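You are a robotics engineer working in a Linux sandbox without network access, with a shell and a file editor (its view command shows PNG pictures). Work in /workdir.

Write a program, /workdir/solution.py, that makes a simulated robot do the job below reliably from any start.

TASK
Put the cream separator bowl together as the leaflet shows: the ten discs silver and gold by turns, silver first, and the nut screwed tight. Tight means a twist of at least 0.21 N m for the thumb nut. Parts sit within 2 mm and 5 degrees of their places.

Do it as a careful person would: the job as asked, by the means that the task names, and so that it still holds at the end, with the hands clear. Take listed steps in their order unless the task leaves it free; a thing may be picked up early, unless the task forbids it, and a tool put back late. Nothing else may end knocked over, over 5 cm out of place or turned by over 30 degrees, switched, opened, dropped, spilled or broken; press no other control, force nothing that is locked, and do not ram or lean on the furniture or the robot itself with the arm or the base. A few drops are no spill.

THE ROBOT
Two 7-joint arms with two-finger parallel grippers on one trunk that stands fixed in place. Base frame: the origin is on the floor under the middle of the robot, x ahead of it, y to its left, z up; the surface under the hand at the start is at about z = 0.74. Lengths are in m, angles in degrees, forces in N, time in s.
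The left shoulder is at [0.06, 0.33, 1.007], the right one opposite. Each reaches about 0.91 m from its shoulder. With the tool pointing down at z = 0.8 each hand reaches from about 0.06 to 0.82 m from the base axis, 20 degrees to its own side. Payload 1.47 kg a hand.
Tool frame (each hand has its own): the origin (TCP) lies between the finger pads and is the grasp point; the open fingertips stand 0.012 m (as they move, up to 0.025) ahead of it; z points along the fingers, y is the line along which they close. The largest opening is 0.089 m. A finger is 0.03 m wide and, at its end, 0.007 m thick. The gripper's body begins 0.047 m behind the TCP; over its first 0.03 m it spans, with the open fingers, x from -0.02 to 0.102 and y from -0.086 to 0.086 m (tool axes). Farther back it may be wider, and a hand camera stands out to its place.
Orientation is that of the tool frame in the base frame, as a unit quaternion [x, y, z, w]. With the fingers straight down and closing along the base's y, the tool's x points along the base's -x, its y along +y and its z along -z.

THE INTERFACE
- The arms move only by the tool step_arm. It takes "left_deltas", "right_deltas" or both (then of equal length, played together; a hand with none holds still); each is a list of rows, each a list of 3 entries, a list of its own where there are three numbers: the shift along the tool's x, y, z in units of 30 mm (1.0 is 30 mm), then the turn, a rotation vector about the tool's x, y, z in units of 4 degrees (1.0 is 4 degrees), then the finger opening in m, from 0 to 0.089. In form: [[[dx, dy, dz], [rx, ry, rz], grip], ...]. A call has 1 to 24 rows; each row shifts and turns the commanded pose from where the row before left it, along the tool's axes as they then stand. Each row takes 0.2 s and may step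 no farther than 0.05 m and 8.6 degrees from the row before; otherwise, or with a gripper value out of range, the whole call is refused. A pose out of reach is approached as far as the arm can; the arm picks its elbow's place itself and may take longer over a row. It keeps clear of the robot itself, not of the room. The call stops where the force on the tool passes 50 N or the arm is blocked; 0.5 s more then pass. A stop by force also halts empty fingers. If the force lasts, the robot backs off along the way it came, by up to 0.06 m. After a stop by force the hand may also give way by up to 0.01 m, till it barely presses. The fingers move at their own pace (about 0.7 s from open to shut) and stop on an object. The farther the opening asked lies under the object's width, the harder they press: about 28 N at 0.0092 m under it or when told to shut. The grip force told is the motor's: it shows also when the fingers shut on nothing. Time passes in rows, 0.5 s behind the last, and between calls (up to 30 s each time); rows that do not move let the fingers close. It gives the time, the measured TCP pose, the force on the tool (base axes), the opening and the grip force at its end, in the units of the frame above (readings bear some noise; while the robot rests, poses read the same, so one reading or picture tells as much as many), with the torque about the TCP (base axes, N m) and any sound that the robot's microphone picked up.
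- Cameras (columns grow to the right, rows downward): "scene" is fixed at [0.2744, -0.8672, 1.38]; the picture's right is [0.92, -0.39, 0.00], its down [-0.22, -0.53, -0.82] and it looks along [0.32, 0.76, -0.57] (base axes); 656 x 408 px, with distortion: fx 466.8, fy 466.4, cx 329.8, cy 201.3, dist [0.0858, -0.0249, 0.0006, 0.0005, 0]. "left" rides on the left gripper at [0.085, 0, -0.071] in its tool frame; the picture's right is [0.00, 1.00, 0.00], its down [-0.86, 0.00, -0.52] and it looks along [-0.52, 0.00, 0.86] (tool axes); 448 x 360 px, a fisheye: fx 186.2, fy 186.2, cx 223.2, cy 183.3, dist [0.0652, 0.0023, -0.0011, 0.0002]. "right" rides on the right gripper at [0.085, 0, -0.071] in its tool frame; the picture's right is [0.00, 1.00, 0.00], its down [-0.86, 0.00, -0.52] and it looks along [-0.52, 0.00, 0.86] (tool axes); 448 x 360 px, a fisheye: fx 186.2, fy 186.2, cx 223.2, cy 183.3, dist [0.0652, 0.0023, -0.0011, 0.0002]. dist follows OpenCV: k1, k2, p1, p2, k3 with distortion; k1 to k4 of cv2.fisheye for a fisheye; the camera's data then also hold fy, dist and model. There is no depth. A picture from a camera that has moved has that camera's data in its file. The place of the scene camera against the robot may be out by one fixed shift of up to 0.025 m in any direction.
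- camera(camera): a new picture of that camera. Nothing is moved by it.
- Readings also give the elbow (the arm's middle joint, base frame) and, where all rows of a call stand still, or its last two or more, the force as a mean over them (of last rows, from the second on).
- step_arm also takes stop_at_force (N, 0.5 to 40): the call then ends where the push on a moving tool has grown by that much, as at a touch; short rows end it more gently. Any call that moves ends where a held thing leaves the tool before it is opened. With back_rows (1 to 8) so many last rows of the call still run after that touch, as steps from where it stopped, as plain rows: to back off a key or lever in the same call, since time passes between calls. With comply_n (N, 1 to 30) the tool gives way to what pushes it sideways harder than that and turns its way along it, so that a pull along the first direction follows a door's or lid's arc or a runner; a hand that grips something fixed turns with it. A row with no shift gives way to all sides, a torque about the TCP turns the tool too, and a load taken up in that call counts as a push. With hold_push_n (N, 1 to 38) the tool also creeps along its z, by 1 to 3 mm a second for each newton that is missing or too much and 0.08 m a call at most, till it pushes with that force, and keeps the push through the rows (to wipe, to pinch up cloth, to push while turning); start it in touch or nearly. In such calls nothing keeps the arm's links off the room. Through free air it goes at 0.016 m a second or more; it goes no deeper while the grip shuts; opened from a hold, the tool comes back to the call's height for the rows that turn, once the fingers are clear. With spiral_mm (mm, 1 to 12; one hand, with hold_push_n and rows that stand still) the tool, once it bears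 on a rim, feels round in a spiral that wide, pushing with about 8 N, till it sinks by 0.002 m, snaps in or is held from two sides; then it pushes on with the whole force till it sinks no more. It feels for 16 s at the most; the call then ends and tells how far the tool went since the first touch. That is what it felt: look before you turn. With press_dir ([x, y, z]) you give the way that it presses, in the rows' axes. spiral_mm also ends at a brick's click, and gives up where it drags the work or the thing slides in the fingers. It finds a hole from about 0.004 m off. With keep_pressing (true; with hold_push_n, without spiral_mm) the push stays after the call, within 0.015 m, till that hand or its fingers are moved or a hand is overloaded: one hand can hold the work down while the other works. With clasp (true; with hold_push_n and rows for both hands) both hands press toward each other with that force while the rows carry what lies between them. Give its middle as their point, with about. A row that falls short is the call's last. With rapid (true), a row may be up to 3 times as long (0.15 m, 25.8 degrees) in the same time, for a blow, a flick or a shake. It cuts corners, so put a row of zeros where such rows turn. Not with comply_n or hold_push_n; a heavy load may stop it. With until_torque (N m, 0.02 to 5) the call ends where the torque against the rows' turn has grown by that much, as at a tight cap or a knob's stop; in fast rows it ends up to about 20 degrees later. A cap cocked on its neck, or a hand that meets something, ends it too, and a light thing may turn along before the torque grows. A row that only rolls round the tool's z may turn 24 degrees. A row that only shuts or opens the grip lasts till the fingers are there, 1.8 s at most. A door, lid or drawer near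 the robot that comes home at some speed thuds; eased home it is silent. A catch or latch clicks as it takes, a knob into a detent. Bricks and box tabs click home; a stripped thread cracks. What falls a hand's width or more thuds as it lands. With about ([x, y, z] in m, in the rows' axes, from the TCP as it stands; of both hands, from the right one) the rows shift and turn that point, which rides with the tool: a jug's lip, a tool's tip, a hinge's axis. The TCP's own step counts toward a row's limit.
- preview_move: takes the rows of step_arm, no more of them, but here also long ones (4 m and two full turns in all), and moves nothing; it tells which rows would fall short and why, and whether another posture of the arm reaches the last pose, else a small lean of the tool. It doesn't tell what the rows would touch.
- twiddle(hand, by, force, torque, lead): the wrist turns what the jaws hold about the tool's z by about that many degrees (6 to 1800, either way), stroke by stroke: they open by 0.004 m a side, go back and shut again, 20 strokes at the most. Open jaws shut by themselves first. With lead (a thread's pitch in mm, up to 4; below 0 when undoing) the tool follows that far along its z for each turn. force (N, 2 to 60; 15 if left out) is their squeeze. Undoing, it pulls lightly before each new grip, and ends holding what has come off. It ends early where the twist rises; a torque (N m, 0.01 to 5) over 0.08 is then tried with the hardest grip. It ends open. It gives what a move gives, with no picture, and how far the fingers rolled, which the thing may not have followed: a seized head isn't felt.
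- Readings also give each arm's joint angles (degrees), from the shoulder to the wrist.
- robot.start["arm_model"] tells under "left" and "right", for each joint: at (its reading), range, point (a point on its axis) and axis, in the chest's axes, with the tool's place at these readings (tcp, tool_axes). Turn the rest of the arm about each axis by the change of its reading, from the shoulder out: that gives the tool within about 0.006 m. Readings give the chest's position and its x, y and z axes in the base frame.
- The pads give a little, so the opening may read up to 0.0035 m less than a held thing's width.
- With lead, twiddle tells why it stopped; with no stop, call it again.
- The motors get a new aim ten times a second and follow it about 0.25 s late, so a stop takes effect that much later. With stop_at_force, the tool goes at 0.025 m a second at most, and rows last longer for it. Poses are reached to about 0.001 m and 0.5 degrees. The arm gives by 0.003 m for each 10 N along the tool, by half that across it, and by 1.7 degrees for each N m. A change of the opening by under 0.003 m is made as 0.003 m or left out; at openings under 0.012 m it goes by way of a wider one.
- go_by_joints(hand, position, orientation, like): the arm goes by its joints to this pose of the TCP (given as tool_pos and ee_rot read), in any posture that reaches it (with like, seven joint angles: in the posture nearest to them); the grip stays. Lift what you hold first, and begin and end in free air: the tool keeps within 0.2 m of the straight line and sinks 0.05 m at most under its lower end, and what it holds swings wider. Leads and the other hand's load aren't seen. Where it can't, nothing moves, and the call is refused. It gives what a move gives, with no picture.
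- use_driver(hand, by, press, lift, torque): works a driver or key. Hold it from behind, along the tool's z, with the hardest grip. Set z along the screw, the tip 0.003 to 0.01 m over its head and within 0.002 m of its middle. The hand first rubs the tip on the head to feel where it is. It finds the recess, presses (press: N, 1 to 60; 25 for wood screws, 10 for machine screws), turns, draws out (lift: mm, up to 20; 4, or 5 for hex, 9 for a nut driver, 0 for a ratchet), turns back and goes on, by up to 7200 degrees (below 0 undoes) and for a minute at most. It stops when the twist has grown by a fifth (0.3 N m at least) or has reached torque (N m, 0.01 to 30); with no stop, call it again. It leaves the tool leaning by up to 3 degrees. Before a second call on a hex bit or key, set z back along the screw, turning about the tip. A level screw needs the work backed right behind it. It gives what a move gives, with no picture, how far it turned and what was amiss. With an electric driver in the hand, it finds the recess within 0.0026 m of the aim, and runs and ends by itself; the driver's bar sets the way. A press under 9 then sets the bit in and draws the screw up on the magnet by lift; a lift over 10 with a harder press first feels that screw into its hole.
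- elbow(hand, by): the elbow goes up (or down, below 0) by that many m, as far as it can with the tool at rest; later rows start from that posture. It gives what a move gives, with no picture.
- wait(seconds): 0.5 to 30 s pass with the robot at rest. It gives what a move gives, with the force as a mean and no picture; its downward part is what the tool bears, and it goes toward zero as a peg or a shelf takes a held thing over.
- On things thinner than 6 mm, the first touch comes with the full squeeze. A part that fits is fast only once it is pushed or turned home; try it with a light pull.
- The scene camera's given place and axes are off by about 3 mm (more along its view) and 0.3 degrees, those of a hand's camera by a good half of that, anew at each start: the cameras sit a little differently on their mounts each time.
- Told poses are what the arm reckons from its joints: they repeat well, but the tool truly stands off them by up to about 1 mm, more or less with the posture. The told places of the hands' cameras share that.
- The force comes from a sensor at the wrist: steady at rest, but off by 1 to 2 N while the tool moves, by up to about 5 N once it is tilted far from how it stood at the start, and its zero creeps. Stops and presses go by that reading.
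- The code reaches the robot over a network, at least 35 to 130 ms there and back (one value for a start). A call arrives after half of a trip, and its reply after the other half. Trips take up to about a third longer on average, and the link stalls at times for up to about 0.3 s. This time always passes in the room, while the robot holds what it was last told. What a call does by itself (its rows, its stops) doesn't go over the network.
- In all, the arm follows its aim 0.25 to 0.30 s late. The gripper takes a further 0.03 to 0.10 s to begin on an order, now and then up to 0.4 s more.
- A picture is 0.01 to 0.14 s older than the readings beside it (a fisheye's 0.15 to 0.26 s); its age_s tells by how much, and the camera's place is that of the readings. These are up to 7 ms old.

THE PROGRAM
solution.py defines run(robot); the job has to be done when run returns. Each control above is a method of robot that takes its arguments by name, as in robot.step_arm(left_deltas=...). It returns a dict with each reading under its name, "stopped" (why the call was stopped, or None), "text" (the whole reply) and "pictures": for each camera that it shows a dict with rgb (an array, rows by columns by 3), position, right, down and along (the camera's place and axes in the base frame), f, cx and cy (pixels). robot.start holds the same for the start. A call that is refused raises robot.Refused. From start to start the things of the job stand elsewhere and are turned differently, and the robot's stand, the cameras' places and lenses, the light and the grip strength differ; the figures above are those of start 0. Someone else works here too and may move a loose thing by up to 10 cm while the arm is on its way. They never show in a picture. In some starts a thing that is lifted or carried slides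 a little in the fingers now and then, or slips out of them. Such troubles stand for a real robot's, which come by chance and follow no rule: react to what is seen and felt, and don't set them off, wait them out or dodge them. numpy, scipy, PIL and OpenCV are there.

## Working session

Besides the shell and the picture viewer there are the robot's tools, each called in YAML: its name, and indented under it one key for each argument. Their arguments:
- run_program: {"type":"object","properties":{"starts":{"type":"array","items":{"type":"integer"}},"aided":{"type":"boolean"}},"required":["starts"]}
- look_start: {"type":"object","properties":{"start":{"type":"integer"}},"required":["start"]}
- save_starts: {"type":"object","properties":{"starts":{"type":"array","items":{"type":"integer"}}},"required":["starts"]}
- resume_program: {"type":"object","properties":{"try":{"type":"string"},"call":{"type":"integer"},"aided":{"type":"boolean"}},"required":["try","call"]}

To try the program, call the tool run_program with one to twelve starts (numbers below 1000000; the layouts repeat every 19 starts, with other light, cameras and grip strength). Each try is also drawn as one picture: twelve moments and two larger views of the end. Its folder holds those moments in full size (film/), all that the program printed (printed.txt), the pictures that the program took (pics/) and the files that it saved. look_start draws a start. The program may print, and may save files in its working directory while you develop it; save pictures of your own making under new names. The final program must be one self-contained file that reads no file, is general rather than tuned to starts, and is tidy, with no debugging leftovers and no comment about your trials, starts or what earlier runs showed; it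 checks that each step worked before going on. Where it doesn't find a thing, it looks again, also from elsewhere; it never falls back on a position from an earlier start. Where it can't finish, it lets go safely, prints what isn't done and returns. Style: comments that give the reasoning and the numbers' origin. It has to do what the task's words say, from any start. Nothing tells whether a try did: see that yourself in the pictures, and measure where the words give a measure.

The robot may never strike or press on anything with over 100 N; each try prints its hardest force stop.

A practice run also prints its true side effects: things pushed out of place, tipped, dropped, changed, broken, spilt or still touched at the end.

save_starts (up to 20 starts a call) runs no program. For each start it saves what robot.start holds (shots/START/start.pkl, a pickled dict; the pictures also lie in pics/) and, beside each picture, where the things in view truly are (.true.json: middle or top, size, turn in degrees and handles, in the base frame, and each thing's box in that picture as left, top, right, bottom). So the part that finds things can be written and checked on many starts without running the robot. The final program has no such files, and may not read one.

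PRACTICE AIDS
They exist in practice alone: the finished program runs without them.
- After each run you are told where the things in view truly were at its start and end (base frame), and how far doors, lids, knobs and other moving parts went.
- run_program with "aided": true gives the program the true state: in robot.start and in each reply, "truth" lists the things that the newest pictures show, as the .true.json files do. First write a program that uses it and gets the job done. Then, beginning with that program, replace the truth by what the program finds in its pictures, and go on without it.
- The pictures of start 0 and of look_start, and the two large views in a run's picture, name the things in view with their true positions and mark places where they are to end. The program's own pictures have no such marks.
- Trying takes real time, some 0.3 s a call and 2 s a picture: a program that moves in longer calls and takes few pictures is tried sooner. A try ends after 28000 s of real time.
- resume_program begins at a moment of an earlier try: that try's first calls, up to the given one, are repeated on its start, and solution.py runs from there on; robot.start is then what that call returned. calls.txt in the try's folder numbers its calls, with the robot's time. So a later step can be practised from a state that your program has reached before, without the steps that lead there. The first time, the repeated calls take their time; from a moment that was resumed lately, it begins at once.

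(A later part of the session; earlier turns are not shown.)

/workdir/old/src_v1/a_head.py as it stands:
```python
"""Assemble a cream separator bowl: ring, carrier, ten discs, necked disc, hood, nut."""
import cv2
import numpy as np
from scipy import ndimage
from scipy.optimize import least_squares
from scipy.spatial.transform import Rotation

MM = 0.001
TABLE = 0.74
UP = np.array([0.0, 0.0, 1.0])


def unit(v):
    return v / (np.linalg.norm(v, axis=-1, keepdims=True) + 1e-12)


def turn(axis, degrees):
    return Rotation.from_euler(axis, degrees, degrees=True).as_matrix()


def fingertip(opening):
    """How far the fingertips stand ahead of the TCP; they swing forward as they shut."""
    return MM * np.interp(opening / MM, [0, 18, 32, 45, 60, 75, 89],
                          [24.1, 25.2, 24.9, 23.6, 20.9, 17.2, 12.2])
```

```bash
cd /workdir; cat src/a_head.py src/b_vision.py
```

```text
"""Assemble a cream separator bowl: ring, carrier, ten discs, necked disc, hood, nut."""
import collections
import contextlib
import copy
import itertools

import cv2
import numpy as np
from scipy import ndimage
from scipy.spatial.transform import Rotation

MM = 0.001
TABLE = 0.74
UP = np.array([0.0, 0.0, 1.0])


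class Setback(Exception):
    """A step hasn't worked; the hands are emptied, the table is looked over and it is tried again."""


def unit(v):
    return v / (np.linalg.norm(v, axis=-1, keepdims=True) + 1e-12)


def turn(axis, degrees):
    return Rotation.from_euler(axis, degrees, degrees=True).as_matrix()


def angle(a, b):
    """Degrees between two directions."""
    return np.degrees(np.arccos(np.clip(a @ b, -1, 1)))


def swung(axes, a, b):
    """These axes after the least turn that takes direction a to b."""
    return Rotation.from_rotvec(unit(np.cross(a, b)) * angle(a, b), degrees=True).as_matrix() @ axes


def fingertip(opening):
    """How far the fingertips stand ahead of the TCP; they swing forward as they shut."""
    return MM * np.interp(opening / MM, [0, 18, 32, 45, 60, 75, 89],
                          [24.1, 25.2, 24.9, 23.6, 20.9, 17.2, 12.2])


class Shape:
    """A solid of revolution, as (radius, height) pairs in mm from the middle of its foot.

    section: its cross-section, which tells what it hides of itself.
    circles, walls: the rims and the straight flanks that show as edges.
    skin: circles on its surface, where its colour is read.
    """

    def __init__(self, section, circles, walls, skin):
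        self.section, self.circles, self.walls, self.skin = section, circles, walls, skin
        self.radius, self.height = np.max(section, axis=0) * MM
        solid = np.zeros((1400, 500), np.uint8)                  # 0.1 mm cells
        cv2.fillPoly(solid, [np.round(np.array(section) * 10).astype(np.int32)], 1)
        # Shaved by 0.5 mm, so that a point on the surface isn't hidden by that surface.
        self.solid = cv2.erode(solid, np.ones((11, 11), np.uint8), borderType=cv2.BORDER_REPLICATE)

    def in_sight(self, points, eye):
        ray = points[:, None] + unit(eye - points)[:, None] * np.arange(1, 120, 1.0)[:, None]
        r = (10 * np.hypot(ray[..., 0], ray[..., 1])).astype(int)
        z = (10 * ray[..., 2]).astype(int)
        inside = (r < 500) & (z >= 0) & (z < 1400)
        return ~(self.solid[z.clip(0, 1399), r.clip(0, 499)] * inside).any(axis=1)

    def edges(self, eye, spacing):
        """Points and directions of the edges seen from eye (in the shape's frame, m)."""
        eye = eye / MM
        bearing, away = np.arctan2(eye[1], eye[0]), np.hypot(eye[0], eye[1])
        points, along = [], []
        for r, z in self.circles:
            n = max(8, int(2 * np.pi * r / spacing))
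            a = bearing + (np.arange(n) + 0.5) * 2 * np.pi / n
            points.append(np.c_[r * np.cos(a), r * np.sin(a), np.full(n, z)])
            along.append(np.c_[-np.sin(a), np.cos(a), np.zeros(n)])
        for (r0, z0), (r1, z1) in self.walls:
            # A cone's outline lies where its surface runs along the line of sight.
            cosine = (r0 + (r1 - r0) / (z1 - z0) * (eye[2] - z0)) / (away + 1e-9)
            if abs(cosine) < 1:
                n = max(1, int(np.hypot(r1 - r0, z1 - z0) / spacing))
                for a in bearing + np.arccos(cosine) * np.array([-1, 1]):
                    ends = np.array([[r * np.cos(a), r * np.sin(a), z] for r, z in ((r0, z0), (r1, z1))])
                    points.append(ends[0] + np.outer((np.arange(n) + 0.5) / n, ends[1] - ends[0]))
                    along.append(np.tile(unit(ends[1] - ends[0]), (n, 1)))
        points, along = np.vstack(points), np.vstack(along)
        seen = self.in_sight(points, eye)
        return points[seen] * MM, along[seen]

    def hull(self):
        """Points all over the shape, about 8 mm apart, to keep the hand away from."""
        corners = np.array(self.section, float)
        rims = [a + u * (b - a) for a, b in zip(corners, corners[1:])
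                for u in np.arange(0, 1, 8 / np.linalg.norm(b - a))]
        return MM * np.array([(r * np.cos(a), r * np.sin(a), z) for r, z in rims
                              for a in np.arange(0, 2 * np.pi, 8 / max(r, 5))])

    def sag(self, axes):
        """How far its lowest point lies under the middle of its foot."""
        r, z = np.transpose(self.section) * MM
        return np.max(r * np.hypot(axes[0, 2], axes[1, 2]) - z * axes[2, 2])

    def surface(self, eye):
        a = np.arange(24) * np.pi / 12
        points = np.vstack([np.c_[r * np.cos(a), r * np.sin(a), np.full(24, z)] for r, z in self.skin])
        return points[self.in_sight(points, eye / MM)] * MM


# The sizes are the parts' own, measured from close pictures taken all round them.
DISC = Shape(section=[(30, 0), (30, 2), (17, 17), (11, 17), (11, 15), (16, 15), (28, 0)],
             circles=[(29.9, 1.2), (17, 17), (10.9, 17)],
             walls=[((30, 2), (17, 17))],
             skin=[(26.5, 6), (21.5, 12), (14, 17)])
NECKED = Shape(section=[(32, 0), (32, 2), (18, 17), (13.4, 17), (13.4, 33), (11, 33), (11, 15), (17, 15), (30, 0)],
               circles=[(31.9, 0.7), (13.4, 17), (13.6, 33), (10.8, 33)],
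               walls=[((32, 2), (18, 17)), ((13.3, 17), (13.3, 33))],
               skin=[(28, 6.5), (22, 13), (13.4, 26)])
CARRIER = Shape(section=[(30, 0), (30, 2), (17, 17), (10.3, 17), (10.3, 53), (8.5, 59), (6.1, 59), (6.1, 0)],
                circles=[(30, 1.4), (16.8, 16.8), (6.1, 58.8)],
                walls=[((30, 2), (17, 17)), ((10.3, 17), (10.3, 53))],
                skin=[(26, 7), (21, 13), (10.3, 35)])
HOOD = Shape(section=[(39, 0), (39, 35), (18, 59), (18, 71), (6, 71), (6, 68), (15, 68), (15, 58), (37, 34), (37, 0)],
             circles=[(39, 0), (39.2, 34.7), (18.2, 58.5), (18.5, 69.2), (6.3, 70.6)],
             walls=[((39, 0), (39, 35)), ((39, 35), (18, 59)), ((18.2, 59), (18.2, 70))],
             skin=[(34, 41), (25, 51), (12, 71)])
NUT = Shape(section=[(15.6, 0), (15.6, 14), (6, 14), (6, 0)],
            circles=[(15.6, 0), (15.6, 13.7), (5.9, 13.8)],
            walls=[((15.6, 0), (15.6, 14))],
            skin=[(13, 14), (9.5, 14)])
RING = Shape(section=[(39, 0), (39, 3), (33, 3), (33, 0)],
             circles=[(39.3, 1.6), (32.8, 1.4)],
             walls=[],
             skin=[(36, 3)])
BASE = Shape(section=[(44, 22.5), (44, 46), (41, 46), (41, 36), (31, 36), (31, 38), (5.5, 38), (5.5, 126.2),
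                      (0, 126.2), (0, 22.5)],
             circles=[(44.2, 46.2), (30.8, 37.3), (4.9, 126.2)],
             walls=[((5.5, 45), (5.6, 125))],
             skin=[(25, 38), (15, 38)])


class Picture:
    """A hand camera's picture, with the camera's place corrected by its measured mount."""

    def __init__(self, shot, tool, opening, mount, table_tone):
        self.rgb = np.asarray(shot["rgb"])
        self.focal = np.array([shot["f"], shot["fy"]])
        self.centre = np.array([shot["cx"], shot["cy"]])
        self.dist = np.asarray(shot["dist"], float)
        self.tool = tool
        self.told_eye = np.asarray(shot["position"], float)
        self.told_axes = Rotation.from_matrix(np.c_[shot["right"], shot["down"], shot["along"]]).as_matrix()
        self.mount, self.table_tone = mount, table_tone
        self.remount()
        # Brightness and two colour differences: gold on wood differs in colour alone.
        r, g, b = np.moveaxis(cv2.GaussianBlur(self.rgb.astype(np.float32), (0, 0), 0.7), 2, 0)
        self.channels = np.dstack([(r + g + b) / 3, 1.2 * (r - g), 1.2 * (g - b)])
        self.free = self.free_of_hand(opening)
        # Edge direction as a double angle, saturating at a step of about a tenth of the local
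        # brightness: sun patches and shade then count alike, and grain counts for nothing.
        gx = cv2.Sobel(self.channels, -1, 1, 0, scale=1 / 8)
        gy = cv2.Sobel(self.channels, -1, 0, 1, scale=1 / 8)
        xx, xy, yy = ((a * b).sum(axis=2) for a, b in ((gx, gx), (gx, gy), (gy, gy)))
        floor = 1.0 + 0.035 * cv2.GaussianBlur(self.channels[..., 0], (0, 0), 3)
        scale = self.free / (xx + yy + floor ** 2)
        self.grain = np.dstack([(xx - yy) * scale, 2 * xy * scale, self.free]).astype(np.float32)

    def remount(self):
        self.eye = self.told_eye + self.told_axes @ self.mount[:3]
        self.axes = self.told_axes @ Rotation.from_rotvec(self.mount[3:]).as_matrix()

    def project(self, points):
        x, y, z = np.moveaxis((points - self.eye) @ self.axes, -1, 0)
        r = np.hypot(x, y) + 1e-12
        t = np.arctan2(r, z)
        t2, k = t * t, self.dist
        stretch = t * (1 + t2 * (k[0] + t2 * (k[1] + t2 * (k[2] + t2 * k[3])))) / r
        return np.stack([x * stretch, y * stretch], axis=-1) * self.focal + self.centre

    def free_of_hand(self, opening):
        """1 where the picture shows the room: inside the lens circle, and not the own hand."""
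        free = np.zeros(self.rgb.shape[:2], np.uint8)
        cv2.circle(free, tuple(int(c) for c in self.centre), int(1.16 * self.focal[0]), 1, -1)
        half, tip = opening / 2, fingertip(opening)
        pad = [(x, half + y, tip - z) for x in (-0.016, 0.016)
               for y, z in ((-0.001, 0), (0.008, 0), (-0.001, 0.047), (0.013, 0.018), (0.016, 0.045))]
        link = [(x, y, z) for x in (-0.016, 0.016)
                for y, z in ((half + 0.002, tip - 0.04), (half + 0.022, tip - 0.036), (half / 2, -0.047), (0.075, -0.047))]
        for piece in (np.array(piece) * [1, side, 1] for piece in (pad, link) for side in (-1, 1)):
            outline = cv2.convexHull(self.project(self.tool[0] + piece @ self.tool[1].T).astype(np.int32))
            cv2.fillConvexPoly(free, outline, 0)
        free[int(self.centre[1] + 0.58 * self.focal[1]):] = 0            # the gripper's body
        return cv2.erode(free, np.ones((3, 3), np.uint8), borderValue=0).astype(np.float32)

    @staticmethod
    def read(image, pixels):
        flat = pixels.reshape(-1, 2).astype(np.float32)
        rows = len(flat) // 1000 + 1                              # remap takes 32767 rows at most
        values = cv2.remap(image, np.resize(flat, (rows, 1000, 2)), None, cv2.INTER_LINEAR)
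        return values.reshape((rows * 1000,) + image.shape[2:])[:len(flat)].reshape(pixels.shape[:-1] + image.shape[2:])

    def tones(self, points):
        """Log brightness, redness and yellowness at these points; not a number where they are hidden."""
        pixels = self.project(points)
        r, g, b = np.log(self.read(self.rgb, pixels) + 10.0).T
        return np.where(self.read(self.free, pixels)[:, None] > 0.99, np.c_[(r + g + b) / 3, r - g, g - b], np.nan)

    def agreement(self, points, along):
        """Per edge point: how well the picture has an edge that runs this way (-1 to 1), and
        whether the point is in view."""
        pixels = self.project(points)
        tx, ty = np.moveaxis(unit(self.project(points + along * MM) - pixels), -1, 0)
        grain = self.read(self.grain, pixels)
        return grain[..., 0] * (ty * ty - tx * tx) - grain[..., 1] * 2 * tx * ty, grain[..., 2]

    def scores(self, shape, places, axes):
        """For each place of the shape: the share of its edges that is found, and the weight of
        that evidence, which falls with distance and with what is out of view."""
        score, weight = np.zeros(len(places)), np.zeros(len(places))
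        eyes = (self.eye - places) @ axes
        distance = np.linalg.norm(eyes, axis=1)
        bearing = np.arctan2(eyes[:, 1], eyes[:, 0])
        steep = np.round(np.degrees(np.arcsin(eyes[:, 2] / distance)) / 6) * 6
        # Far places count only where they are in the picture and seen from over 30 degrees up.
        useful = (self.read(self.free, self.project(places)) > 0) & (self.eye[2] - places[:, 2] > 0.5 * distance)
        useful |= distance < 0.25
        for angle in np.unique(steep[useful]):
            # The outline changes little within 6 degrees of steepness; the bearing only turns it.
            group = np.flatnonzero(useful & (steep == angle))
            eye = np.median(distance[group]) * turn("y", -angle)[:, 0]
            points, along = shape.edges(eye, spacing=6)
            spin = axes @ Rotation.from_rotvec(np.outer(bearing[group], UP)).as_matrix()
            spin = spin.transpose(0, 2, 1)
            found, seen = self.agreement(places[group, None] + points @ spin, along @ spin)
            score[group] = found.sum(axis=1) / (seen.sum(axis=1) + 1e-6)
            weight[group] = seen.mean(axis=1) ** 3 / distance[group] ** 2
        return score, weight

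    def discount(self, shape, place, axes):
        """Strike out the edges of a known thing, so that they can't be taken for another's."""
        points, _ = shape.edges((self.eye - place) @ axes, spacing=1)
        for pixel in np.round(self.project(place + points @ axes.T)).astype(int).tolist():
            cv2.circle(self.grain, pixel, 1, (0, 0, 0), -1)


def match(shape, pictures, places, axes):
    """For each place, the share of the shape's edges that the pictures show."""
    total, weights = 0.0, 1.5                                     # a far, partial glimpse proves little
    for picture in pictures:
        score, weight = picture.scores(shape, places, axes)
        total, weights = total + score * weight, weights + weight
    return total / weights


def search(shape, pictures, z, low, high, step, axes=np.eye(3), count=1):
    """The best places for a shape with its foot at height z, as (score, place, axes), best first."""
    x, y = np.meshgrid(np.arange(low[0], high[0], step), np.arange(low[1], high[1], step), indexing="ij")
    places = np.c_[x.ravel(), y.ravel(), np.full(x.size, z)]
    score = match(shape, pictures, places, axes)
    peaks = np.flatnonzero(score == ndimage.maximum_filter(score.reshape(x.shape), int(0.03 / step) | 1).ravel())
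    return [(score[i], places[i], axes) for i in peaks[np.argsort(-score[peaks])][:count]]


def colour(shape, pictures, place, axes=np.eye(3)):
    """The tones of a shape's skin against the table's, which takes out each camera's exposure and
    colour cast. Highlights have the colour of the light, so only the darker half is read."""
    readings, weights = [np.zeros(3)], [1e-6]
    for picture in sorted(pictures, key=lambda picture: np.linalg.norm(picture.eye - place))[:4]:
        tones = picture.tones(place + shape.surface((picture.eye - place) @ axes) @ axes.T)
        tones = tones[~np.isnan(tones[:, 0])]
        if len(tones) > 8:
            readings.append(np.median(tones[tones[:, 0] <= np.median(tones[:, 0])], axis=0) - picture.table_tone)
            weights.append(len(tones) / np.sum((picture.eye - place) ** 2) ** 2)
    return np.average(readings, axis=0, weights=weights)


def nearest_edges(picture, pixels, normals, reach):
    """Along each normal: the offset (px) of the strongest edge nearby, and its strength."""
    steps = np.arange(-reach - 1, reach + 1.01, 0.25)
    line = pixels[:, None] + normals[:, None] * steps[:, None]
    aside = (normals[:, ::-1] * [-1, 1])[:, None]
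    profile = sum(picture.read(picture.channels, line + k * aside) for k in (-1, 0, 1)) / 3
    slope = np.linalg.norm(profile[:, 4:] - profile[:, :-4], axis=2)
    before, here, after = slope[:, :-2], slope[:, 1:-1], slope[:, 2:]
    steps = steps[3:-3]
    merit = here * (here >= after) * (here > before) * np.exp(-0.5 * (steps / reach) ** 2)
    best = np.arange(len(pixels)), merit.argmax(axis=1)
    bend = np.minimum(before[best] - 2 * here[best] + after[best], -1e-6)
    offset = steps[best[1]] + 0.25 * np.clip(0.5 * (before[best] - after[best]) / bend, -1, 1)
    return offset, here[best] * (merit[best] > 0)


def fit(shape, pictures, place, axes=np.eye(3), slack=(5, 5, 0, 0), mount=None, reaches=(3, 2, 1.5, 1.5)):
    """Pull a shape onto its edges. Gives its place, its axes and the share of edges found.

    slack tells how far x, y, z (mm) and the tilt (degrees) may be off; 0 holds one fixed.
    With mount, that array is fitted too, within the stated errors of a hand camera.
    """
    spread = np.r_[np.array(slack[:3]) * MM, np.radians([slack[3]] * 2),
                   [0.0] * 6 if mount is None else [2 * MM] * 3 + [np.radians(0.15)] * 3]
    loose = np.flatnonzero(spread)
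    x = np.zeros(11)                                              # in units of spread
    if mount is not None:
        x[5:] = mount / spread[5:]

    def pose(x):
        change = x * spread
        if mount is not None:
            mount[:] = change[5:]
            for picture in pictures:
                picture.remount()
        return place + change[:3], axes @ Rotation.from_rotvec([change[3], change[4], 0]).as_matrix()

    def misfit(x):
        at, turned = pose(x)
        return np.concatenate([((picture.project(at + points @ turned.T) - pixels) * normals).sum(axis=1)
                               for picture, points, pixels, normals, _ in matches])

    for reach in reaches:
        at, turned = pose(x)
        matches = []
        for picture in pictures:
            points, along = shape.edges((picture.eye - at) @ turned, spacing=1.5)
            pixels = picture.project(at + points @ turned.T)
            seen = picture.read(picture.free, pixels) > 0.99
            if seen.any():
                points, along, pixels = points[seen], along[seen], pixels[seen]
                normals = unit(picture.project(at + (points + along * MM) @ turned.T) - pixels)[:, ::-1] * [-1, 1]
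                offset, strength = nearest_edges(picture, pixels, normals, reach)
                matches.append((picture, points, pixels + normals * offset[:, None], normals,
                                np.clip(strength / 15, 0, 1) ** 2))
        if not matches:
            return at, turned, 0.0
        strength = np.concatenate([match[4] for match in matches])
        for _ in range(3):
            # Gauss-Newton with Cauchy weights. Neighbouring points share their errors, so each
            # counts as if it were 1 px off, though it is found to about a third of that.
            error = misfit(x)
            slopes = np.stack([(misfit(x + 1e-3 * np.eye(11)[i]) - error) / 1e-3 for i in loose], axis=1)
            weighted = slopes.T * (strength / (1 + (error / (0.4 * reach)) ** 2))
            x[loose] -= np.linalg.solve(weighted @ slopes + np.eye(len(loose)), weighted @ error + x[loose])
    at, turned = pose(x)
    return at, turned, likeness(shape, pictures, at, turned)


def likeness(shape, pictures, place, axes):
    found = seen = 0.0
    for picture in pictures:
        points, along = shape.edges((picture.eye - place) @ axes, spacing=2)
        agree, free = picture.agreement(place + points @ axes.T, along @ axes.T)
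        found, seen = found + agree.sum(), seen + free.sum()
    return found / (seen + 5)


class Mosaic:
    """The pictures laid together on level planes; things show sharp on the plane they lie in."""
    LOW, CELL, SIZE = np.array([0.15, -0.8]), 0.002, (500, 800)

    def __init__(self, pictures):
        self.pictures, self.planes = pictures, {}

    def plane(self, z):
        """Log brightness, which marks paper and pale wood; not a number where nothing was seen."""
        if z not in self.planes:
            points = np.dstack([self.LOW + self.CELL * np.moveaxis(np.indices(self.SIZE), 0, 2), np.full(self.SIZE, z)])
            total = weights = 0
            for picture in self.pictures:
                pixels = picture.project(points)
                weight = picture.read(picture.free, pixels) / np.sum((points - picture.eye) ** 2, axis=2) ** 4
                total = total + weight * (np.log(picture.read(picture.channels, pixels)[..., 0] + 10) - picture.table_tone[0])
                weights = weights + weight
            self.planes[z] = (total / np.where(weights > 0, weights, np.nan)).astype(np.float32)
        return self.planes[z]

    def contrast(self, border, poses):
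        """For each pose (x, y, yaw): how much of a border is brighter inside than outside."""
        cos, sin = np.cos(np.radians(poses[:, 2])), np.sin(np.radians(poses[:, 2]))
        total = np.zeros(len(poses))
        for inner, outer, height in border:
            inside, outside = (Picture.read(self.plane(TABLE + height), (np.c_[
                poses[:, 1] + sin * x + cos * y, poses[:, 0] + cos * x - sin * y] - self.LOW[::-1]) / self.CELL)
                for x, y in (inner, outer))
            total += np.nan_to_num(np.tanh((inside - outside) / 0.2))
        return total / len(border)

    def find(self, border, low, high, step):
        """The best pose (x, y, yaw) between low and high, coarsely and then finely, and its score."""
        step = np.array(step)
        for _ in range(2):
            poses = np.stack(np.meshgrid(*map(np.arange, low, high + step / 2, step)), axis=-1).reshape(-1, 3)
            score = self.contrast(border, poses)
            best = poses[score.argmax()]
            low, high, step = best - 2 * step, best + 2 * step, step / 4
        # The best score is a plateau as wide as the gap between the samples: take its middle.
        return poses[score > score.max() - 0.03].mean(axis=0), score.max()


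def border(corners, heights, gap, count):
    """Pairs of points inside and outside a chain of straight edges, whose inside is on the left."""
    pairs = []
    for a, b, za, zb in zip(np.array(corners), np.array(corners[1:]), heights, heights[1:]):
        left = gap * unit(b - a)[::-1] * [-1, 1]
        for u in (np.arange(count) + 0.5) / count:
            pairs.append((a + u * (b - a) + left, a + u * (b - a) - left, round(za + u * (zb - za), 2)))
    return pairs


# The leaflet is an A3 sheet that leans back by 27 degrees; its pose is that of its foot's middle,
# x pointing away from the robot. Only its lower part stands against the darker table.
LEAFLET = border([(0.046, 0.21), (0, 0.21), (0, 0), (0, -0.21), (0.046, -0.21)], [0.09, 0, 0, 0, 0.09], 0.006, 6)
BOARD = border([(0.121, 0.077), (-0.121, 0.077), (-0.121, -0.077), (0.121, -0.077), (0.121, 0.077)], [0.01] * 5, 0.004, 8)
RAILS = (border([(0.04, 0.02), (-0.04, 0.02)], [0.016] * 2, 0.003, 12)
         + border([(-0.04, -0.02), (0.04, -0.02)], [0.016] * 2, 0.003, 12))
```

```bash
cd /workdir; cat src/c_arm.py src/d_table.py
```

```text
DOWN = np.diag([-1.0, 1.0, -1.0])
WIDE_OPEN = 0.089


def attitude(yaw, lean=0.0):
    """Tool axes: fingers down and closing level; lean tips them toward the camera's side."""
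    return turn("z", yaw) @ turn("y", lean) @ DOWN


def hand_boxes(opening):
    """The hand as boxes (low corner, high corner) in the tool frame, from its side views."""
    half, tip = opening / 2, fingertip(opening)
    finger = np.array([[(-0.016, half, tip - 0.014), (0.016, half + 0.008, tip)],
                       [(-0.016, half, tip - 0.055), (0.016, half + 0.015, tip - 0.012)],
                       [(-0.016, half, -0.047), (0.016, half + 0.032, tip - 0.046)],
                       [(-0.016, 0.03, -0.085), (0.016, half * 0.8 + 0.054, -0.036)]])
    other = np.sort(finger * [1, -1, 1], axis=1)
    return np.vstack([finger, other, [[(-0.024, -0.054, -0.19), (0.03, 0.054, -0.047)],     # body
                                      [(-0.06, -0.02, -0.19), (0.0, 0.02, -0.075)],         # box on its back
                                      [(0.03, -0.017, -0.13), (0.112, 0.017, -0.055)]]])    # camera


def clearances(at, axes, opening, obstacles):
    """For each of the hand's boxes, the distance to the nearest obstacle point or to the table."""
    boxes = hand_boxes(opening)
    middles, halves = boxes.mean(axis=1), (boxes[:, 1] - boxes[:, 0]) / 2
    room = at[2] + middles @ axes[2] - halves @ np.abs(axes[2]) - TABLE
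    room[[0, 4]] = 1.0                                            # fingertips may go down to the table
    near = (obstacles[np.linalg.norm(obstacles - at, axis=1) < 0.22] - at) @ axes
    if len(near):
        out = np.abs(near[:, None] - middles) - halves
        gaps = np.linalg.norm(out.clip(0), axis=2) + out.max(axis=2).clip(None, 0)
        room = np.minimum(room, gaps.min(axis=0))
    return room


class Arm:
    """One arm, moved by poses. step_arm's rows are relative, so the commanded pose (aim) is tracked."""

    def __init__(self, robot, side):
        self.robot, self.side = robot, side
        self.sign = 1 if side == "left" else -1
        self.shoulder = np.array([0.06, 0.33 * self.sign, 1.007])
        self.home = np.array([0.42, 0.4 * self.sign, 1.03])       # clear of the other arm's work
        self.usual_yaw = -80 * self.sign                          # the camera on the outer side
        self.mount = np.zeros(6)                                  # the camera's error: shift, turn
        self.table_tone = np.zeros(3)                             # the table's colour in that camera
        self.spindle = None                                       # its x and y, as these joints reckon them
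        self.load, self.grip = None, WIDE_OPEN
        self.read(robot.start)
        self.aim, self.aim_axes = self.at, self.axes

    def read(self, reply):
        self.at, quaternion, self.force, self.opening, self.joints = (
            np.array(reply[f"{self.side}_{name}"], float)
            for name in ("tool_pos", "ee_rot", "ft_force", "width", "joint angles"))
        self.axes = Rotation.from_quat(quaternion).as_matrix()
        self.stopped = reply["stopped"] or ("out of reach" if "out of reach" in reply["text"] else None)

    def aim_here(self):
        """Take the measured pose for the commanded one. Axes read up to 0.5 degrees off their
        aim, which would send later moves astray, so they are taken only when clearly different."""
        self.aim = self.at
        if self.askew() > 1:
            self.aim_axes = self.axes

    def askew(self):
        return np.degrees(Rotation.from_matrix(self.axes.T @ self.aim_axes).magnitude())

    # What the arm can do

    def bearing(self, at):
        return np.degrees(np.arctan2(at[1] - self.shoulder[1], at[0] - self.shoulder[0]))

    def yaw(self, at, axes):
        """The hand's turn about the vertical, counted so that the last joint, whose stops lie
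        either side of the arm's own bearing, never has to pass them."""
        _, _, z, w = Rotation.from_matrix(axes @ DOWN).as_quat()
        return self.bearing(at) + (np.degrees(2 * np.arctan2(z, w)) - self.bearing(at)) % 360

    def reaches(self, at, axes, spare=1.0):
        """The arm's model puts the wrist 0.247 m behind the TCP and 0.076 m off the tool's axis,
        and 0.649 m from the shoulder at full stretch; 0.02 m and 35 degrees of roll are spared."""
        back = (self.shoulder - at) @ axes + [0, 0, 0.247]
        stretch = np.hypot(back[2], np.hypot(back[0], back[1]) - 0.076)
        return 0.2 < stretch < 0.649 - 0.02 * spare and abs(self.yaw(at, axes) - self.bearing(at) - 180) <= 180 - 35 * spare

    def yaws(self, start, end):
        """The yaws of two poses; a small turn is made the short way even at the stops."""
        yaw0, yaw1 = self.yaw(*start), self.yaw(*end)
        return yaw0, yaw1 - 360 * np.sign(yaw1 - yaw0) * (abs(yaw1 - yaw0) > 345)

    def path(self, start, end, shares):
        """Poses at these shares of the way from one pose to another."""
        yaw0, yaw1 = self.yaws(start, end)
        tilt = turn("z", -yaw0) @ start[1]
        change = Rotation.from_matrix(turn("z", -yaw1) @ end[1] @ tilt.T).as_rotvec()
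        return [(start[0] + u * (end[0] - start[0]),
                 turn("z", yaw0 + u * (yaw1 - yaw0)) @ Rotation.from_rotvec(u * change).as_matrix() @ tilt)
                for u in shares]

    # Moving

    def play(self, poses, **options):
        """One row to each pose, 24 rows a call, until a call is stopped."""
        for first in range(0, len(poses), 24):
            rows = []
            for at, axes in poses[first:first + 24]:
                rows.append([((at - self.aim) @ self.aim_axes / 0.03).tolist(),
                             (Rotation.from_matrix(self.aim_axes.T @ axes).as_rotvec(degrees=True) / 4).tolist(),
                             self.grip])
                self.aim, self.aim_axes = at, axes
            self.read(self.robot.step_arm(**{f"{self.side}_deltas": rows}, **options))
            # A part that has slipped out lets the jaws shut to the opening that they were told.
            if self.load and self.opening < self.load.width - 0.004:
                self.aim_here()
                raise Setback(f"the {self.load.kind.name} left the fingers")
            if self.stopped:
                break

    def pause(self, rows=1, **options):
        self.play([(self.aim, self.aim_axes)] * rows, **options)

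    def jaws(self, grip):
        self.grip = float(np.clip(grip, 0, WIDE_OPEN))
        self.pause()

    def move(self, at, axes=None, pace=0.045):
        """Go straight to a pose, at most pace m and 8 degrees a row, easing in and out."""
        at, axes = np.asarray(at, float), self.aim_axes if axes is None else axes
        for _ in range(3):
            swing = np.ptp(self.yaws((self.aim, self.aim_axes), (at, axes))) + angle(axes[:, 2], self.aim_axes[:, 2])
            count = int(1.5 * max(np.linalg.norm(at - self.aim) / pace, swing / 8)) + 1
            u = np.arange(1, count + 1) / count
            self.play(self.path((self.aim, self.aim_axes), (at, axes), u * u * (3 - 2 * u)))
            for _ in range(3):
                if self.stopped:
                    self.aim_here()
                    raise Setback(f"the {self.side} hand was held up: {self.stopped}")
                if np.linalg.norm(self.at - at) < 0.0025 and self.askew() <= 1.2:
                    return
                dbg("   lag", self.side, (self.at - self.aim) * 1000, self.askew(), self.joints)  #D
                before = self.joints
                self.pause(2)                                     # the arm lags where it swings its elbow round
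                if np.allclose(self.joints, before, atol=0.3):
                    break
            self.aim_here()
        raise Setback(f"the {self.side} hand didn't get where it was sent")

    def shift(self, by, **options):
        self.move(self.aim + by, **options)

    def feel(self, at, force=4, pace=0.005):
        """Go straight toward a place until so many newtons are felt, and tell whether they were.
        The wrist's reading wanders by 2 N on the move, so 4 N is the lightest sure touch."""
        start, way = self.aim, at - self.aim
        count = int(np.linalg.norm(way) / pace) + 1
        self.play([(start + way * (i + 1) / count, self.aim_axes) for i in range(count)], stop_at_force=force)
        if self.stopped:
            self.aim = start + unit(way) * ((self.at - start) @ unit(way))
        return bool(self.stopped)

    def feel_in(self):
        """Feel round for the hole under the held part, and push it down as far as it goes."""
        self.pause(4, hold_push_n=8, spiral_mm=4, press_dir=(-UP @ self.axes).tolist())
        self.aim_here()

    def settle(self, target, point=np.zeros(3)):
        """Bring a point that rides with the tool to the target; the joints stick by some 0.5 mm."""
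        for _ in range(5):
            error = target - (self.at + self.axes @ point)
            if np.hypot(error[0], error[1]) < 0.3 * MM and abs(error[2]) < 0.7 * MM:
                break
            self.shift(error * (0.6 if np.linalg.norm(error) < 2 * MM else 0.9))

    def go_home(self):
        """Go home by the joints, to a posture with the elbow up and every joint far from its stops."""
        roll = ((self.usual_yaw - self.bearing(self.home)) % 360 - 180) * self.sign
        axes = attitude(self.usual_yaw)
        self.read(self.robot.go_by_joints(hand=self.side, position=self.home.tolist(), like=[0, 0, 0, 100, 0, 80, roll],
                                          orientation=Rotation.from_matrix(axes).as_quat().tolist()))
        self.aim, self.aim_axes = self.home, axes
        if np.linalg.norm(self.at - self.home) > 0.003:
            self.aim_here()

    def twiddle(self, **options):
        self.read(self.robot.twiddle(hand=self.side, **options))
        self.aim_here()
        self.grip = min(float(self.opening), WIDE_OPEN)

    def look(self):
        """A picture is up to 0.26 s old and the arm 0.3 s late, so the hand first holds still."""
        self.pause()
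        shot = self.robot.camera(camera=self.side)["pictures"][self.side]
        return Picture(shot, (self.at, self.axes), self.opening, self.mount, self.table_tone)


class Grip:
    """A way to hold a part; all sizes are given in mm.

    The pads span width at a height above the part's foot and reach past it; where the fingertips
    would meet the table they may stay higher by spare. aside moves the part off the pads' middle.
    leans are the angles that tool and part may make; under takes the part from its open side.
    """

    def __init__(self, width, height, past, spare, leans, aside=(0, 0), gap=16, under=False):
        self.width, self.height, self.spare = width * MM, height * MM, spare * MM
        self.pad = np.r_[np.array(aside) * MM, fingertip(self.width) - past * MM]
        self.wide = min(self.width + gap * MM, WIDE_OPEN)
        self.leans, self.under = leans, under

    def axes(self, thing, yaw, lean):
        return thing.axes @ (turn("x", 180) @ attitude(yaw, -lean) if self.under else attitude(yaw, lean))

    def place(self, thing, axes, floor):
        """The TCP's place, and how far the lowest corner of the shut fingers is then over the floor."""
        at = thing.point(self.height) - axes @ self.pad
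        room = at[2] + fingertip(self.width) * axes[2, 2] - np.abs(axes[2, :2]) @ [0.015, self.width / 2 + 0.007] - floor
        lift = np.clip(MM - room, 0, self.spare)
        return at + lift * UP, room + lift


class Kind:
    """A kind of part; heights are given in mm.

    rests: the heights over the table at which it is laid out. tilts: how it can lie on a level top.
    hole: the height over its foot at which the spindle has to find its way in. seat: its foot's
    height over the table when it is in place.
    """

    def __init__(self, name, shape, hue, rests, tilts, grips, hole, seat):
        self.name, self.shape, self.hue, self.tilts, self.grips = name, shape, hue, tilts, grips
        self.rests = [TABLE + z * MM for z in rests]
        self.hole, self.seat = hole * MM, TABLE + seat * MM
        self.any_tilt = np.linspace(0, 90, 6) if shape in (RING, NUT) else np.linspace(0, 180, 10)   # these two have no top
        self.hull = shape.hull()


ANY_LEAN = range(-16, 57, 8)
RIM = Grip(60, 1, past=7, spare=5.3, leans=ANY_LEAN)
RIM_FROM_UNDER = Grip(60, 1, past=7, spare=4, leans=ANY_LEAN, under=True)
# The ring goes oval in a grip across it, so its wall is pinched, with one corner of the leaning
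# fingers: their whole width would straighten it, and wouldn't fit into the bowl.
PINCHES = [Grip(6, 1.5, past=2.3, spare=2.8, leans=(35, 40, 45), aside=(-10.7, y), gap=10) for y in (-36, 36)]

RUBBER_RING = Kind("rubber ring", RING, "red", (16, 0), (0,), PINCHES, hole=0, seat=36)
DISC_CARRIER = Kind("disc carrier", CARRIER, "grey", (0,), (0, 110),
                    [Grip(20.6, 44, past=9, spare=5, leans=ANY_LEAN), RIM_FROM_UNDER], hole=17, seat=38)
SILVER_DISC = Kind("silver disc", DISC, "grey", (23, 0), (0, 180), [RIM, RIM_FROM_UNDER], hole=15, seat=41)
GOLD_DISC = Kind("gold disc", DISC, "gold", (23, 0), (0, 180), [RIM, RIM_FROM_UNDER], hole=15, seat=41)
# Leaning farther, a finger's corner would come down on the shoulder under the neck of these two.
NECKED_DISC = Kind("necked disc", NECKED, "red", (21, 0), (0, 119, 180),
                   [Grip(26.8, 27, past=7, spare=3, leans=range(-16, 17, 8)),
                    Grip(64, 1, past=7, spare=4, leans=ANY_LEAN, under=True)], hole=15, seat=68)
BOWL_HOOD = Kind("bowl hood", HOOD, "grey", (0,), (0, 90, 121, 180),
                 [Grip(36.6, 66, past=5, spare=0, leans=range(-16, 25, 8)),
                  Grip(78, 10, past=8, spare=4, leans=ANY_LEAN, under=True)], hole=68, seat=39)
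THUMB_NUT = Kind("thumb nut", NUT, "gold", (0,), (0, 90), [Grip(31.2, 9, past=5.5, spare=3.8, leans=ANY_LEAN)],
                 hole=0, seat=110)
LEAFLET_ORDER = [RUBBER_RING, DISC_CARRIER] + [SILVER_DISC, GOLD_DISC] * 5 + [NECKED_DISC, BOWL_HOOD, THUMB_NUT]
DISC_PITCH = 2.9 * MM
BOWL_RIM = TABLE + 46 * MM
SPINDLE_TIP = TABLE + BASE.height


class Thing:
    """A part, where it was last seen."""

    def __init__(self, kind, place, axes=np.eye(3), likeness=1.0):
        self.kind, self.place, self.axes, self.likeness = kind, place, axes, likeness
        self.yaws = range(0, 360, 15)                             # from where it may be taken
        self.stray = False

    def point(self, height):
        return self.place + self.axes[:, 2] * height

    def middle(self):
        return self.point(self.kind.shape.height / 2)

    def lowest(self):
        return self.place[2] - self.kind.shape.sag(self.axes)

    def hull(self):
        return self.place + self.kind.hull @ self.axes.T

    def has_its_hue(self, pictures):
        """Against the table, gold reads about 0.7 yellower and red 0.5 to 0.8 redder; steel reads 0.1
        less of both, or up to 0.3 more where it mirrors wood or gold."""
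        _, red, yellow = colour(self.kind.shape, pictures, self.place, self.axes)
        return self.kind.hue == ("red" if red > max(0.33, yellow) else "gold" if yellow > 0.42 else "grey")

    def fitted(self, pictures, slack, **options):
        """The same part, pulled onto its edges in the four nearest pictures."""
        near = sorted(pictures, key=lambda picture: np.linalg.norm(picture.eye - self.place))[:4]
        thing = copy.copy(self)
        thing.place, thing.axes, thing.likeness = fit(self.kind.shape, near, self.place, self.axes, slack, **options)
        return thing

    def shows(self, pictures):
        """A part's outline matches by 0.6 to 0.9, wood grain and clutter by about half that."""
        return self.likeness > 0.42 and self.has_its_hue(pictures)


def lies(tilts, floors):
    """Ways to lie, as (axes, height of the lowest point), with axes about 20 degrees apart."""
    return [(turn("z", bearing) @ turn("y", tilt), floor) for tilt in tilts for floor in floors
            for bearing in np.linspace(0, 360, 1 + int(17.5 * np.sin(np.radians(tilt))), endpoint=False)]


def sightings(kind, pictures, ways, low, high, step, slack):
    """Parts of a kind that lie in one of these ways with their middle between low and high, best first."""
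    seeds, shape = [], kind.shape
    for axes, floor in ways:
        half = axes[:2, 2] * shape.height / 2
        seeds += search(shape, pictures, floor + shape.sag(axes), low - half, high - half, step, axes, count=20)
    things, tried = [], np.zeros((0, 3))
    for score, place, axes in sorted(seeds, key=lambda seed: -seed[0])[:400]:
        thing = Thing(kind, place, axes)
        rivals = np.sum(np.linalg.norm(tried - thing.middle(), axis=1) < 0.03)
        if score > 0.22 and rivals < 12 and len(tried) < 60 and thing.has_its_hue(pictures):
            tried = np.vstack([tried, thing.middle()])
            things.append(thing.fitted(pictures, slack))
    return sorted((thing for thing in things if thing.shows(pictures)), key=lambda thing: -thing.likeness)


def apart(things, gap):
    """Those of the things that aren't within gap of an earlier one."""
    kept = []
    for thing in things:
        if all(np.linalg.norm(other.middle() - thing.middle()) > gap for other in kept):
            kept.append(thing)
    return kept


def slab(pose, xs, ys, z):
    """A grid of points in the frame (x, y, yaw) on the table; z may depend on x."""
    x, y = (grid.ravel() for grid in np.meshgrid(xs, ys))
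    return np.c_[x, y, z(x) if callable(z) else np.full(x.size, z)] @ turn("z", pose[2]).T + [pose[0], pose[1], TABLE]


class Table:
    """What is known of the table: the base, the loose parts and what else is in the way."""
    LOW, HIGH = np.array([0.2, -0.68]), np.array([0.95, 0.62])    # the part of it that the hands can reach

    def __init__(self):
        self.base = self.leaflet = None
        self.things, self.built, self.boards = [], [], []
        self.traces = collections.defaultdict(list)               # by kind: where missing parts last were
        self.fittings = self.ring_rest = np.zeros((0, 3))

    def obstacles(self, but=None):
        return np.vstack([self.fittings, self.ring_rest] + [thing.hull() for thing in self.things + self.built if thing is not but])

    def platforms(self):
        """The base's block and the peg boards, as (pose, half sizes, height)."""
        return [((*self.base[:2], 0), (0.048, 0.068), 0.0225)] + [(board, (0.121, 0.077), 0.012) for board in self.boards]

    def floor(self, place):
        return TABLE + max([0] + [height for pose, half, height in self.platforms()
                                  if np.all(np.abs((place[:2] - pose[:2]) @ turn("z", pose[2])[:2, :2]) < half)])

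    def bed(self, thing):
        """Set a part on what it evidently lies on: that height is known better than it is seen."""
        if abs(thing.axes[2, 2]) > np.cos(np.radians(4)):
            thing.axes = np.eye(3) if thing.axes[2, 2] > 0 else turn("x", 180)
        gaps = np.array(thing.kind.rests + [self.floor(thing.middle())]) - thing.lowest()
        if np.abs(gaps).min() < 2 * MM:
            thing.place = thing.place + min(gaps, key=abs) * UP

    def discount(self, pictures):
        for picture in pictures:
            picture.discount(BASE, self.base, np.eye(3))
            for thing in self.things + self.built:
                picture.discount(thing.kind.shape, thing.place, thing.axes)

    def missing(self, kind, wanted):
        return wanted.count(kind) - sum(thing.kind is kind for thing in self.things)

    def forget(self, thing):
        self.things.remove(thing)
        self.traces[thing.kind].append(thing.place[:2])

    def hunts(self, kind):
        """Where and how to look for a missing part, the likeliest first: within 0.15 m of its traces,
        lying as on a level top; there, leaning anyhow on what is up to 48 mm high; everywhere."""
        level = lies(kind.tilts, {TABLE, TABLE + 0.012, *kind.rests})
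        if self.traces[kind]:
            low, high = np.min(self.traces[kind], axis=0) - 0.15, np.max(self.traces[kind], axis=0) + 0.15
            yield level, low, high
            yield lies(kind.any_tilt, TABLE + np.arange(0, 0.05, 0.008)), low, high
        yield level, self.LOW, self.HIGH

    def find_landmarks(self, pictures):
        score, place, _ = search(BASE, pictures, TABLE, (0.3, -0.35), (0.8, 0.35), 0.004)[0]
        leaflet, sureness = Mosaic(pictures).find(LEAFLET, (0.5, -0.45, -40), (1.0, 0.45, 40), (0.008, 0.008, 2))
        dbg("landmarks", score, place, leaflet, sureness)  #D
        if score > 0.27 and sureness > 0.7:                       # true ones give 0.45 and 1, clutter half that
            self.base, self.leaflet = place, leaflet
        return self.base is not None

    def take_stock(self, pictures, wanted):
        """Find the parts as they are laid out: upright, each on its peg or rest or on the table."""
        self.discount(pictures)
        seen = [thing for kind in dict.fromkeys(wanted) for thing in sightings(
            kind, pictures, lies([0], kind.rests), self.LOW, self.HIGH, 0.005, (5, 5, 0, 0))]
        # One part can pass for another of its colour, though less well: the best match explains a spot.
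        for thing in apart(sorted(seen, key=lambda thing: -thing.likeness), 0.04):
            if self.missing(thing.kind, wanted):
                self.things.append(thing)
                dbg("  stock", thing.kind.name, thing.place, thing.likeness)  #D
        for gold in (False, True):
            pegged = [thing.place for thing in self.things if thing.place[2] > TABLE + 0.018 and (thing.kind is GOLD_DISC) == gold]
            self.boards += [np.mean(pegged, axis=0)] if pegged else []

    def check_stock(self, pictures):
        """Forget the parts that are no longer where they were."""
        for thing in list(self.things):
            now = thing.fitted(pictures, (3, 3, 0, 0))
            if not now.shows(pictures) or np.linalg.norm(now.place - thing.place) > 0.004:
                dbg("!! gone", now.kind.name, now.place, now.place - thing.place, now.likeness)  #D
                self.forget(thing)

    def find_fittings(self, pictures):
        """The leaflet and the boards are loose, so they are sought within 0.11 m of where they were."""
        mosaic, roam = Mosaic(pictures), np.array([0.11, 0.11, 20])
        leaflet, sureness = mosaic.find(LEAFLET, self.leaflet - roam, self.leaflet + roam, (0.008, 0.008, 2))
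        if sureness > 0.7:
            self.leaflet = leaflet
        self.boards = [mosaic.find(BOARD, (*(board - roam)[:2], 0), (*(board + roam)[:2], 180), (0.006, 0.006, 3))[0]
                       for board in self.boards]
        dbg("  boards", *self.boards)  #D
        # The sheet rises 0.265 m over 0.136 m, and its prop comes down again 0.193 m behind its foot.
        points = [self.base + BASE.hull(), slab(self.leaflet, np.arange(0, 0.194, 0.005), np.linspace(-0.21, 0.21, 36),
                                                lambda x: np.interp(x, [0, 0.136, 0.193], [0, 0.265, 0]))]
        points += [slab(pose, np.linspace(-x, x, int(x / 0.005)), np.linspace(-y, y, int(y / 0.005)), height)
                   for pose, (x, y), height in self.platforms()]
        points += [slab(board, [-0.092, -0.08, -0.006, 0.006, 0.08, 0.092], [-0.048, -0.036, 0.036, 0.048], z)
                   for board in self.boards for z in (0.02, 0.033, 0.046)]                      # the pegs
        # The milk cans behind the work stand up to 0.26 m tall; they are known by their blue bands.
        for height, views in ((0.09, 1), (0.125, 2)):
            plane = slab((0, 0, 0), np.arange(self.base[0] + 0.15, 1.1, 0.008), np.arange(-0.8, 0.8, 0.008), height)
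            blue = sum(picture.tones(plane)[:, 2] - picture.table_tone[2] < -0.5 for picture in pictures)
            points += [plane[blue >= views] + (z - height) * UP for z in np.arange(0.02, 0.27, 0.02)]
        self.fittings = np.vstack(points)

    def find_ring_rest(self, ring, pictures):
        """On its two rails, the ring can be pinched only where it stands out beside them."""
        rest, sureness = Mosaic(pictures).find(RAILS, (*(ring.place[:2] - 0.008), 0), (*(ring.place[:2] + 0.008), 180),
                                               (0.002, 0.002, 3))
        dbg("  rest", rest, sureness)  #D
        if sureness > 0.5:
            ring.yaws = rest[2] + np.array([0, 180])
            self.ring_rest = slab(rest, np.linspace(-0.04, 0.04, 11), np.linspace(-0.015, 0.015, 5), 0.016)
```

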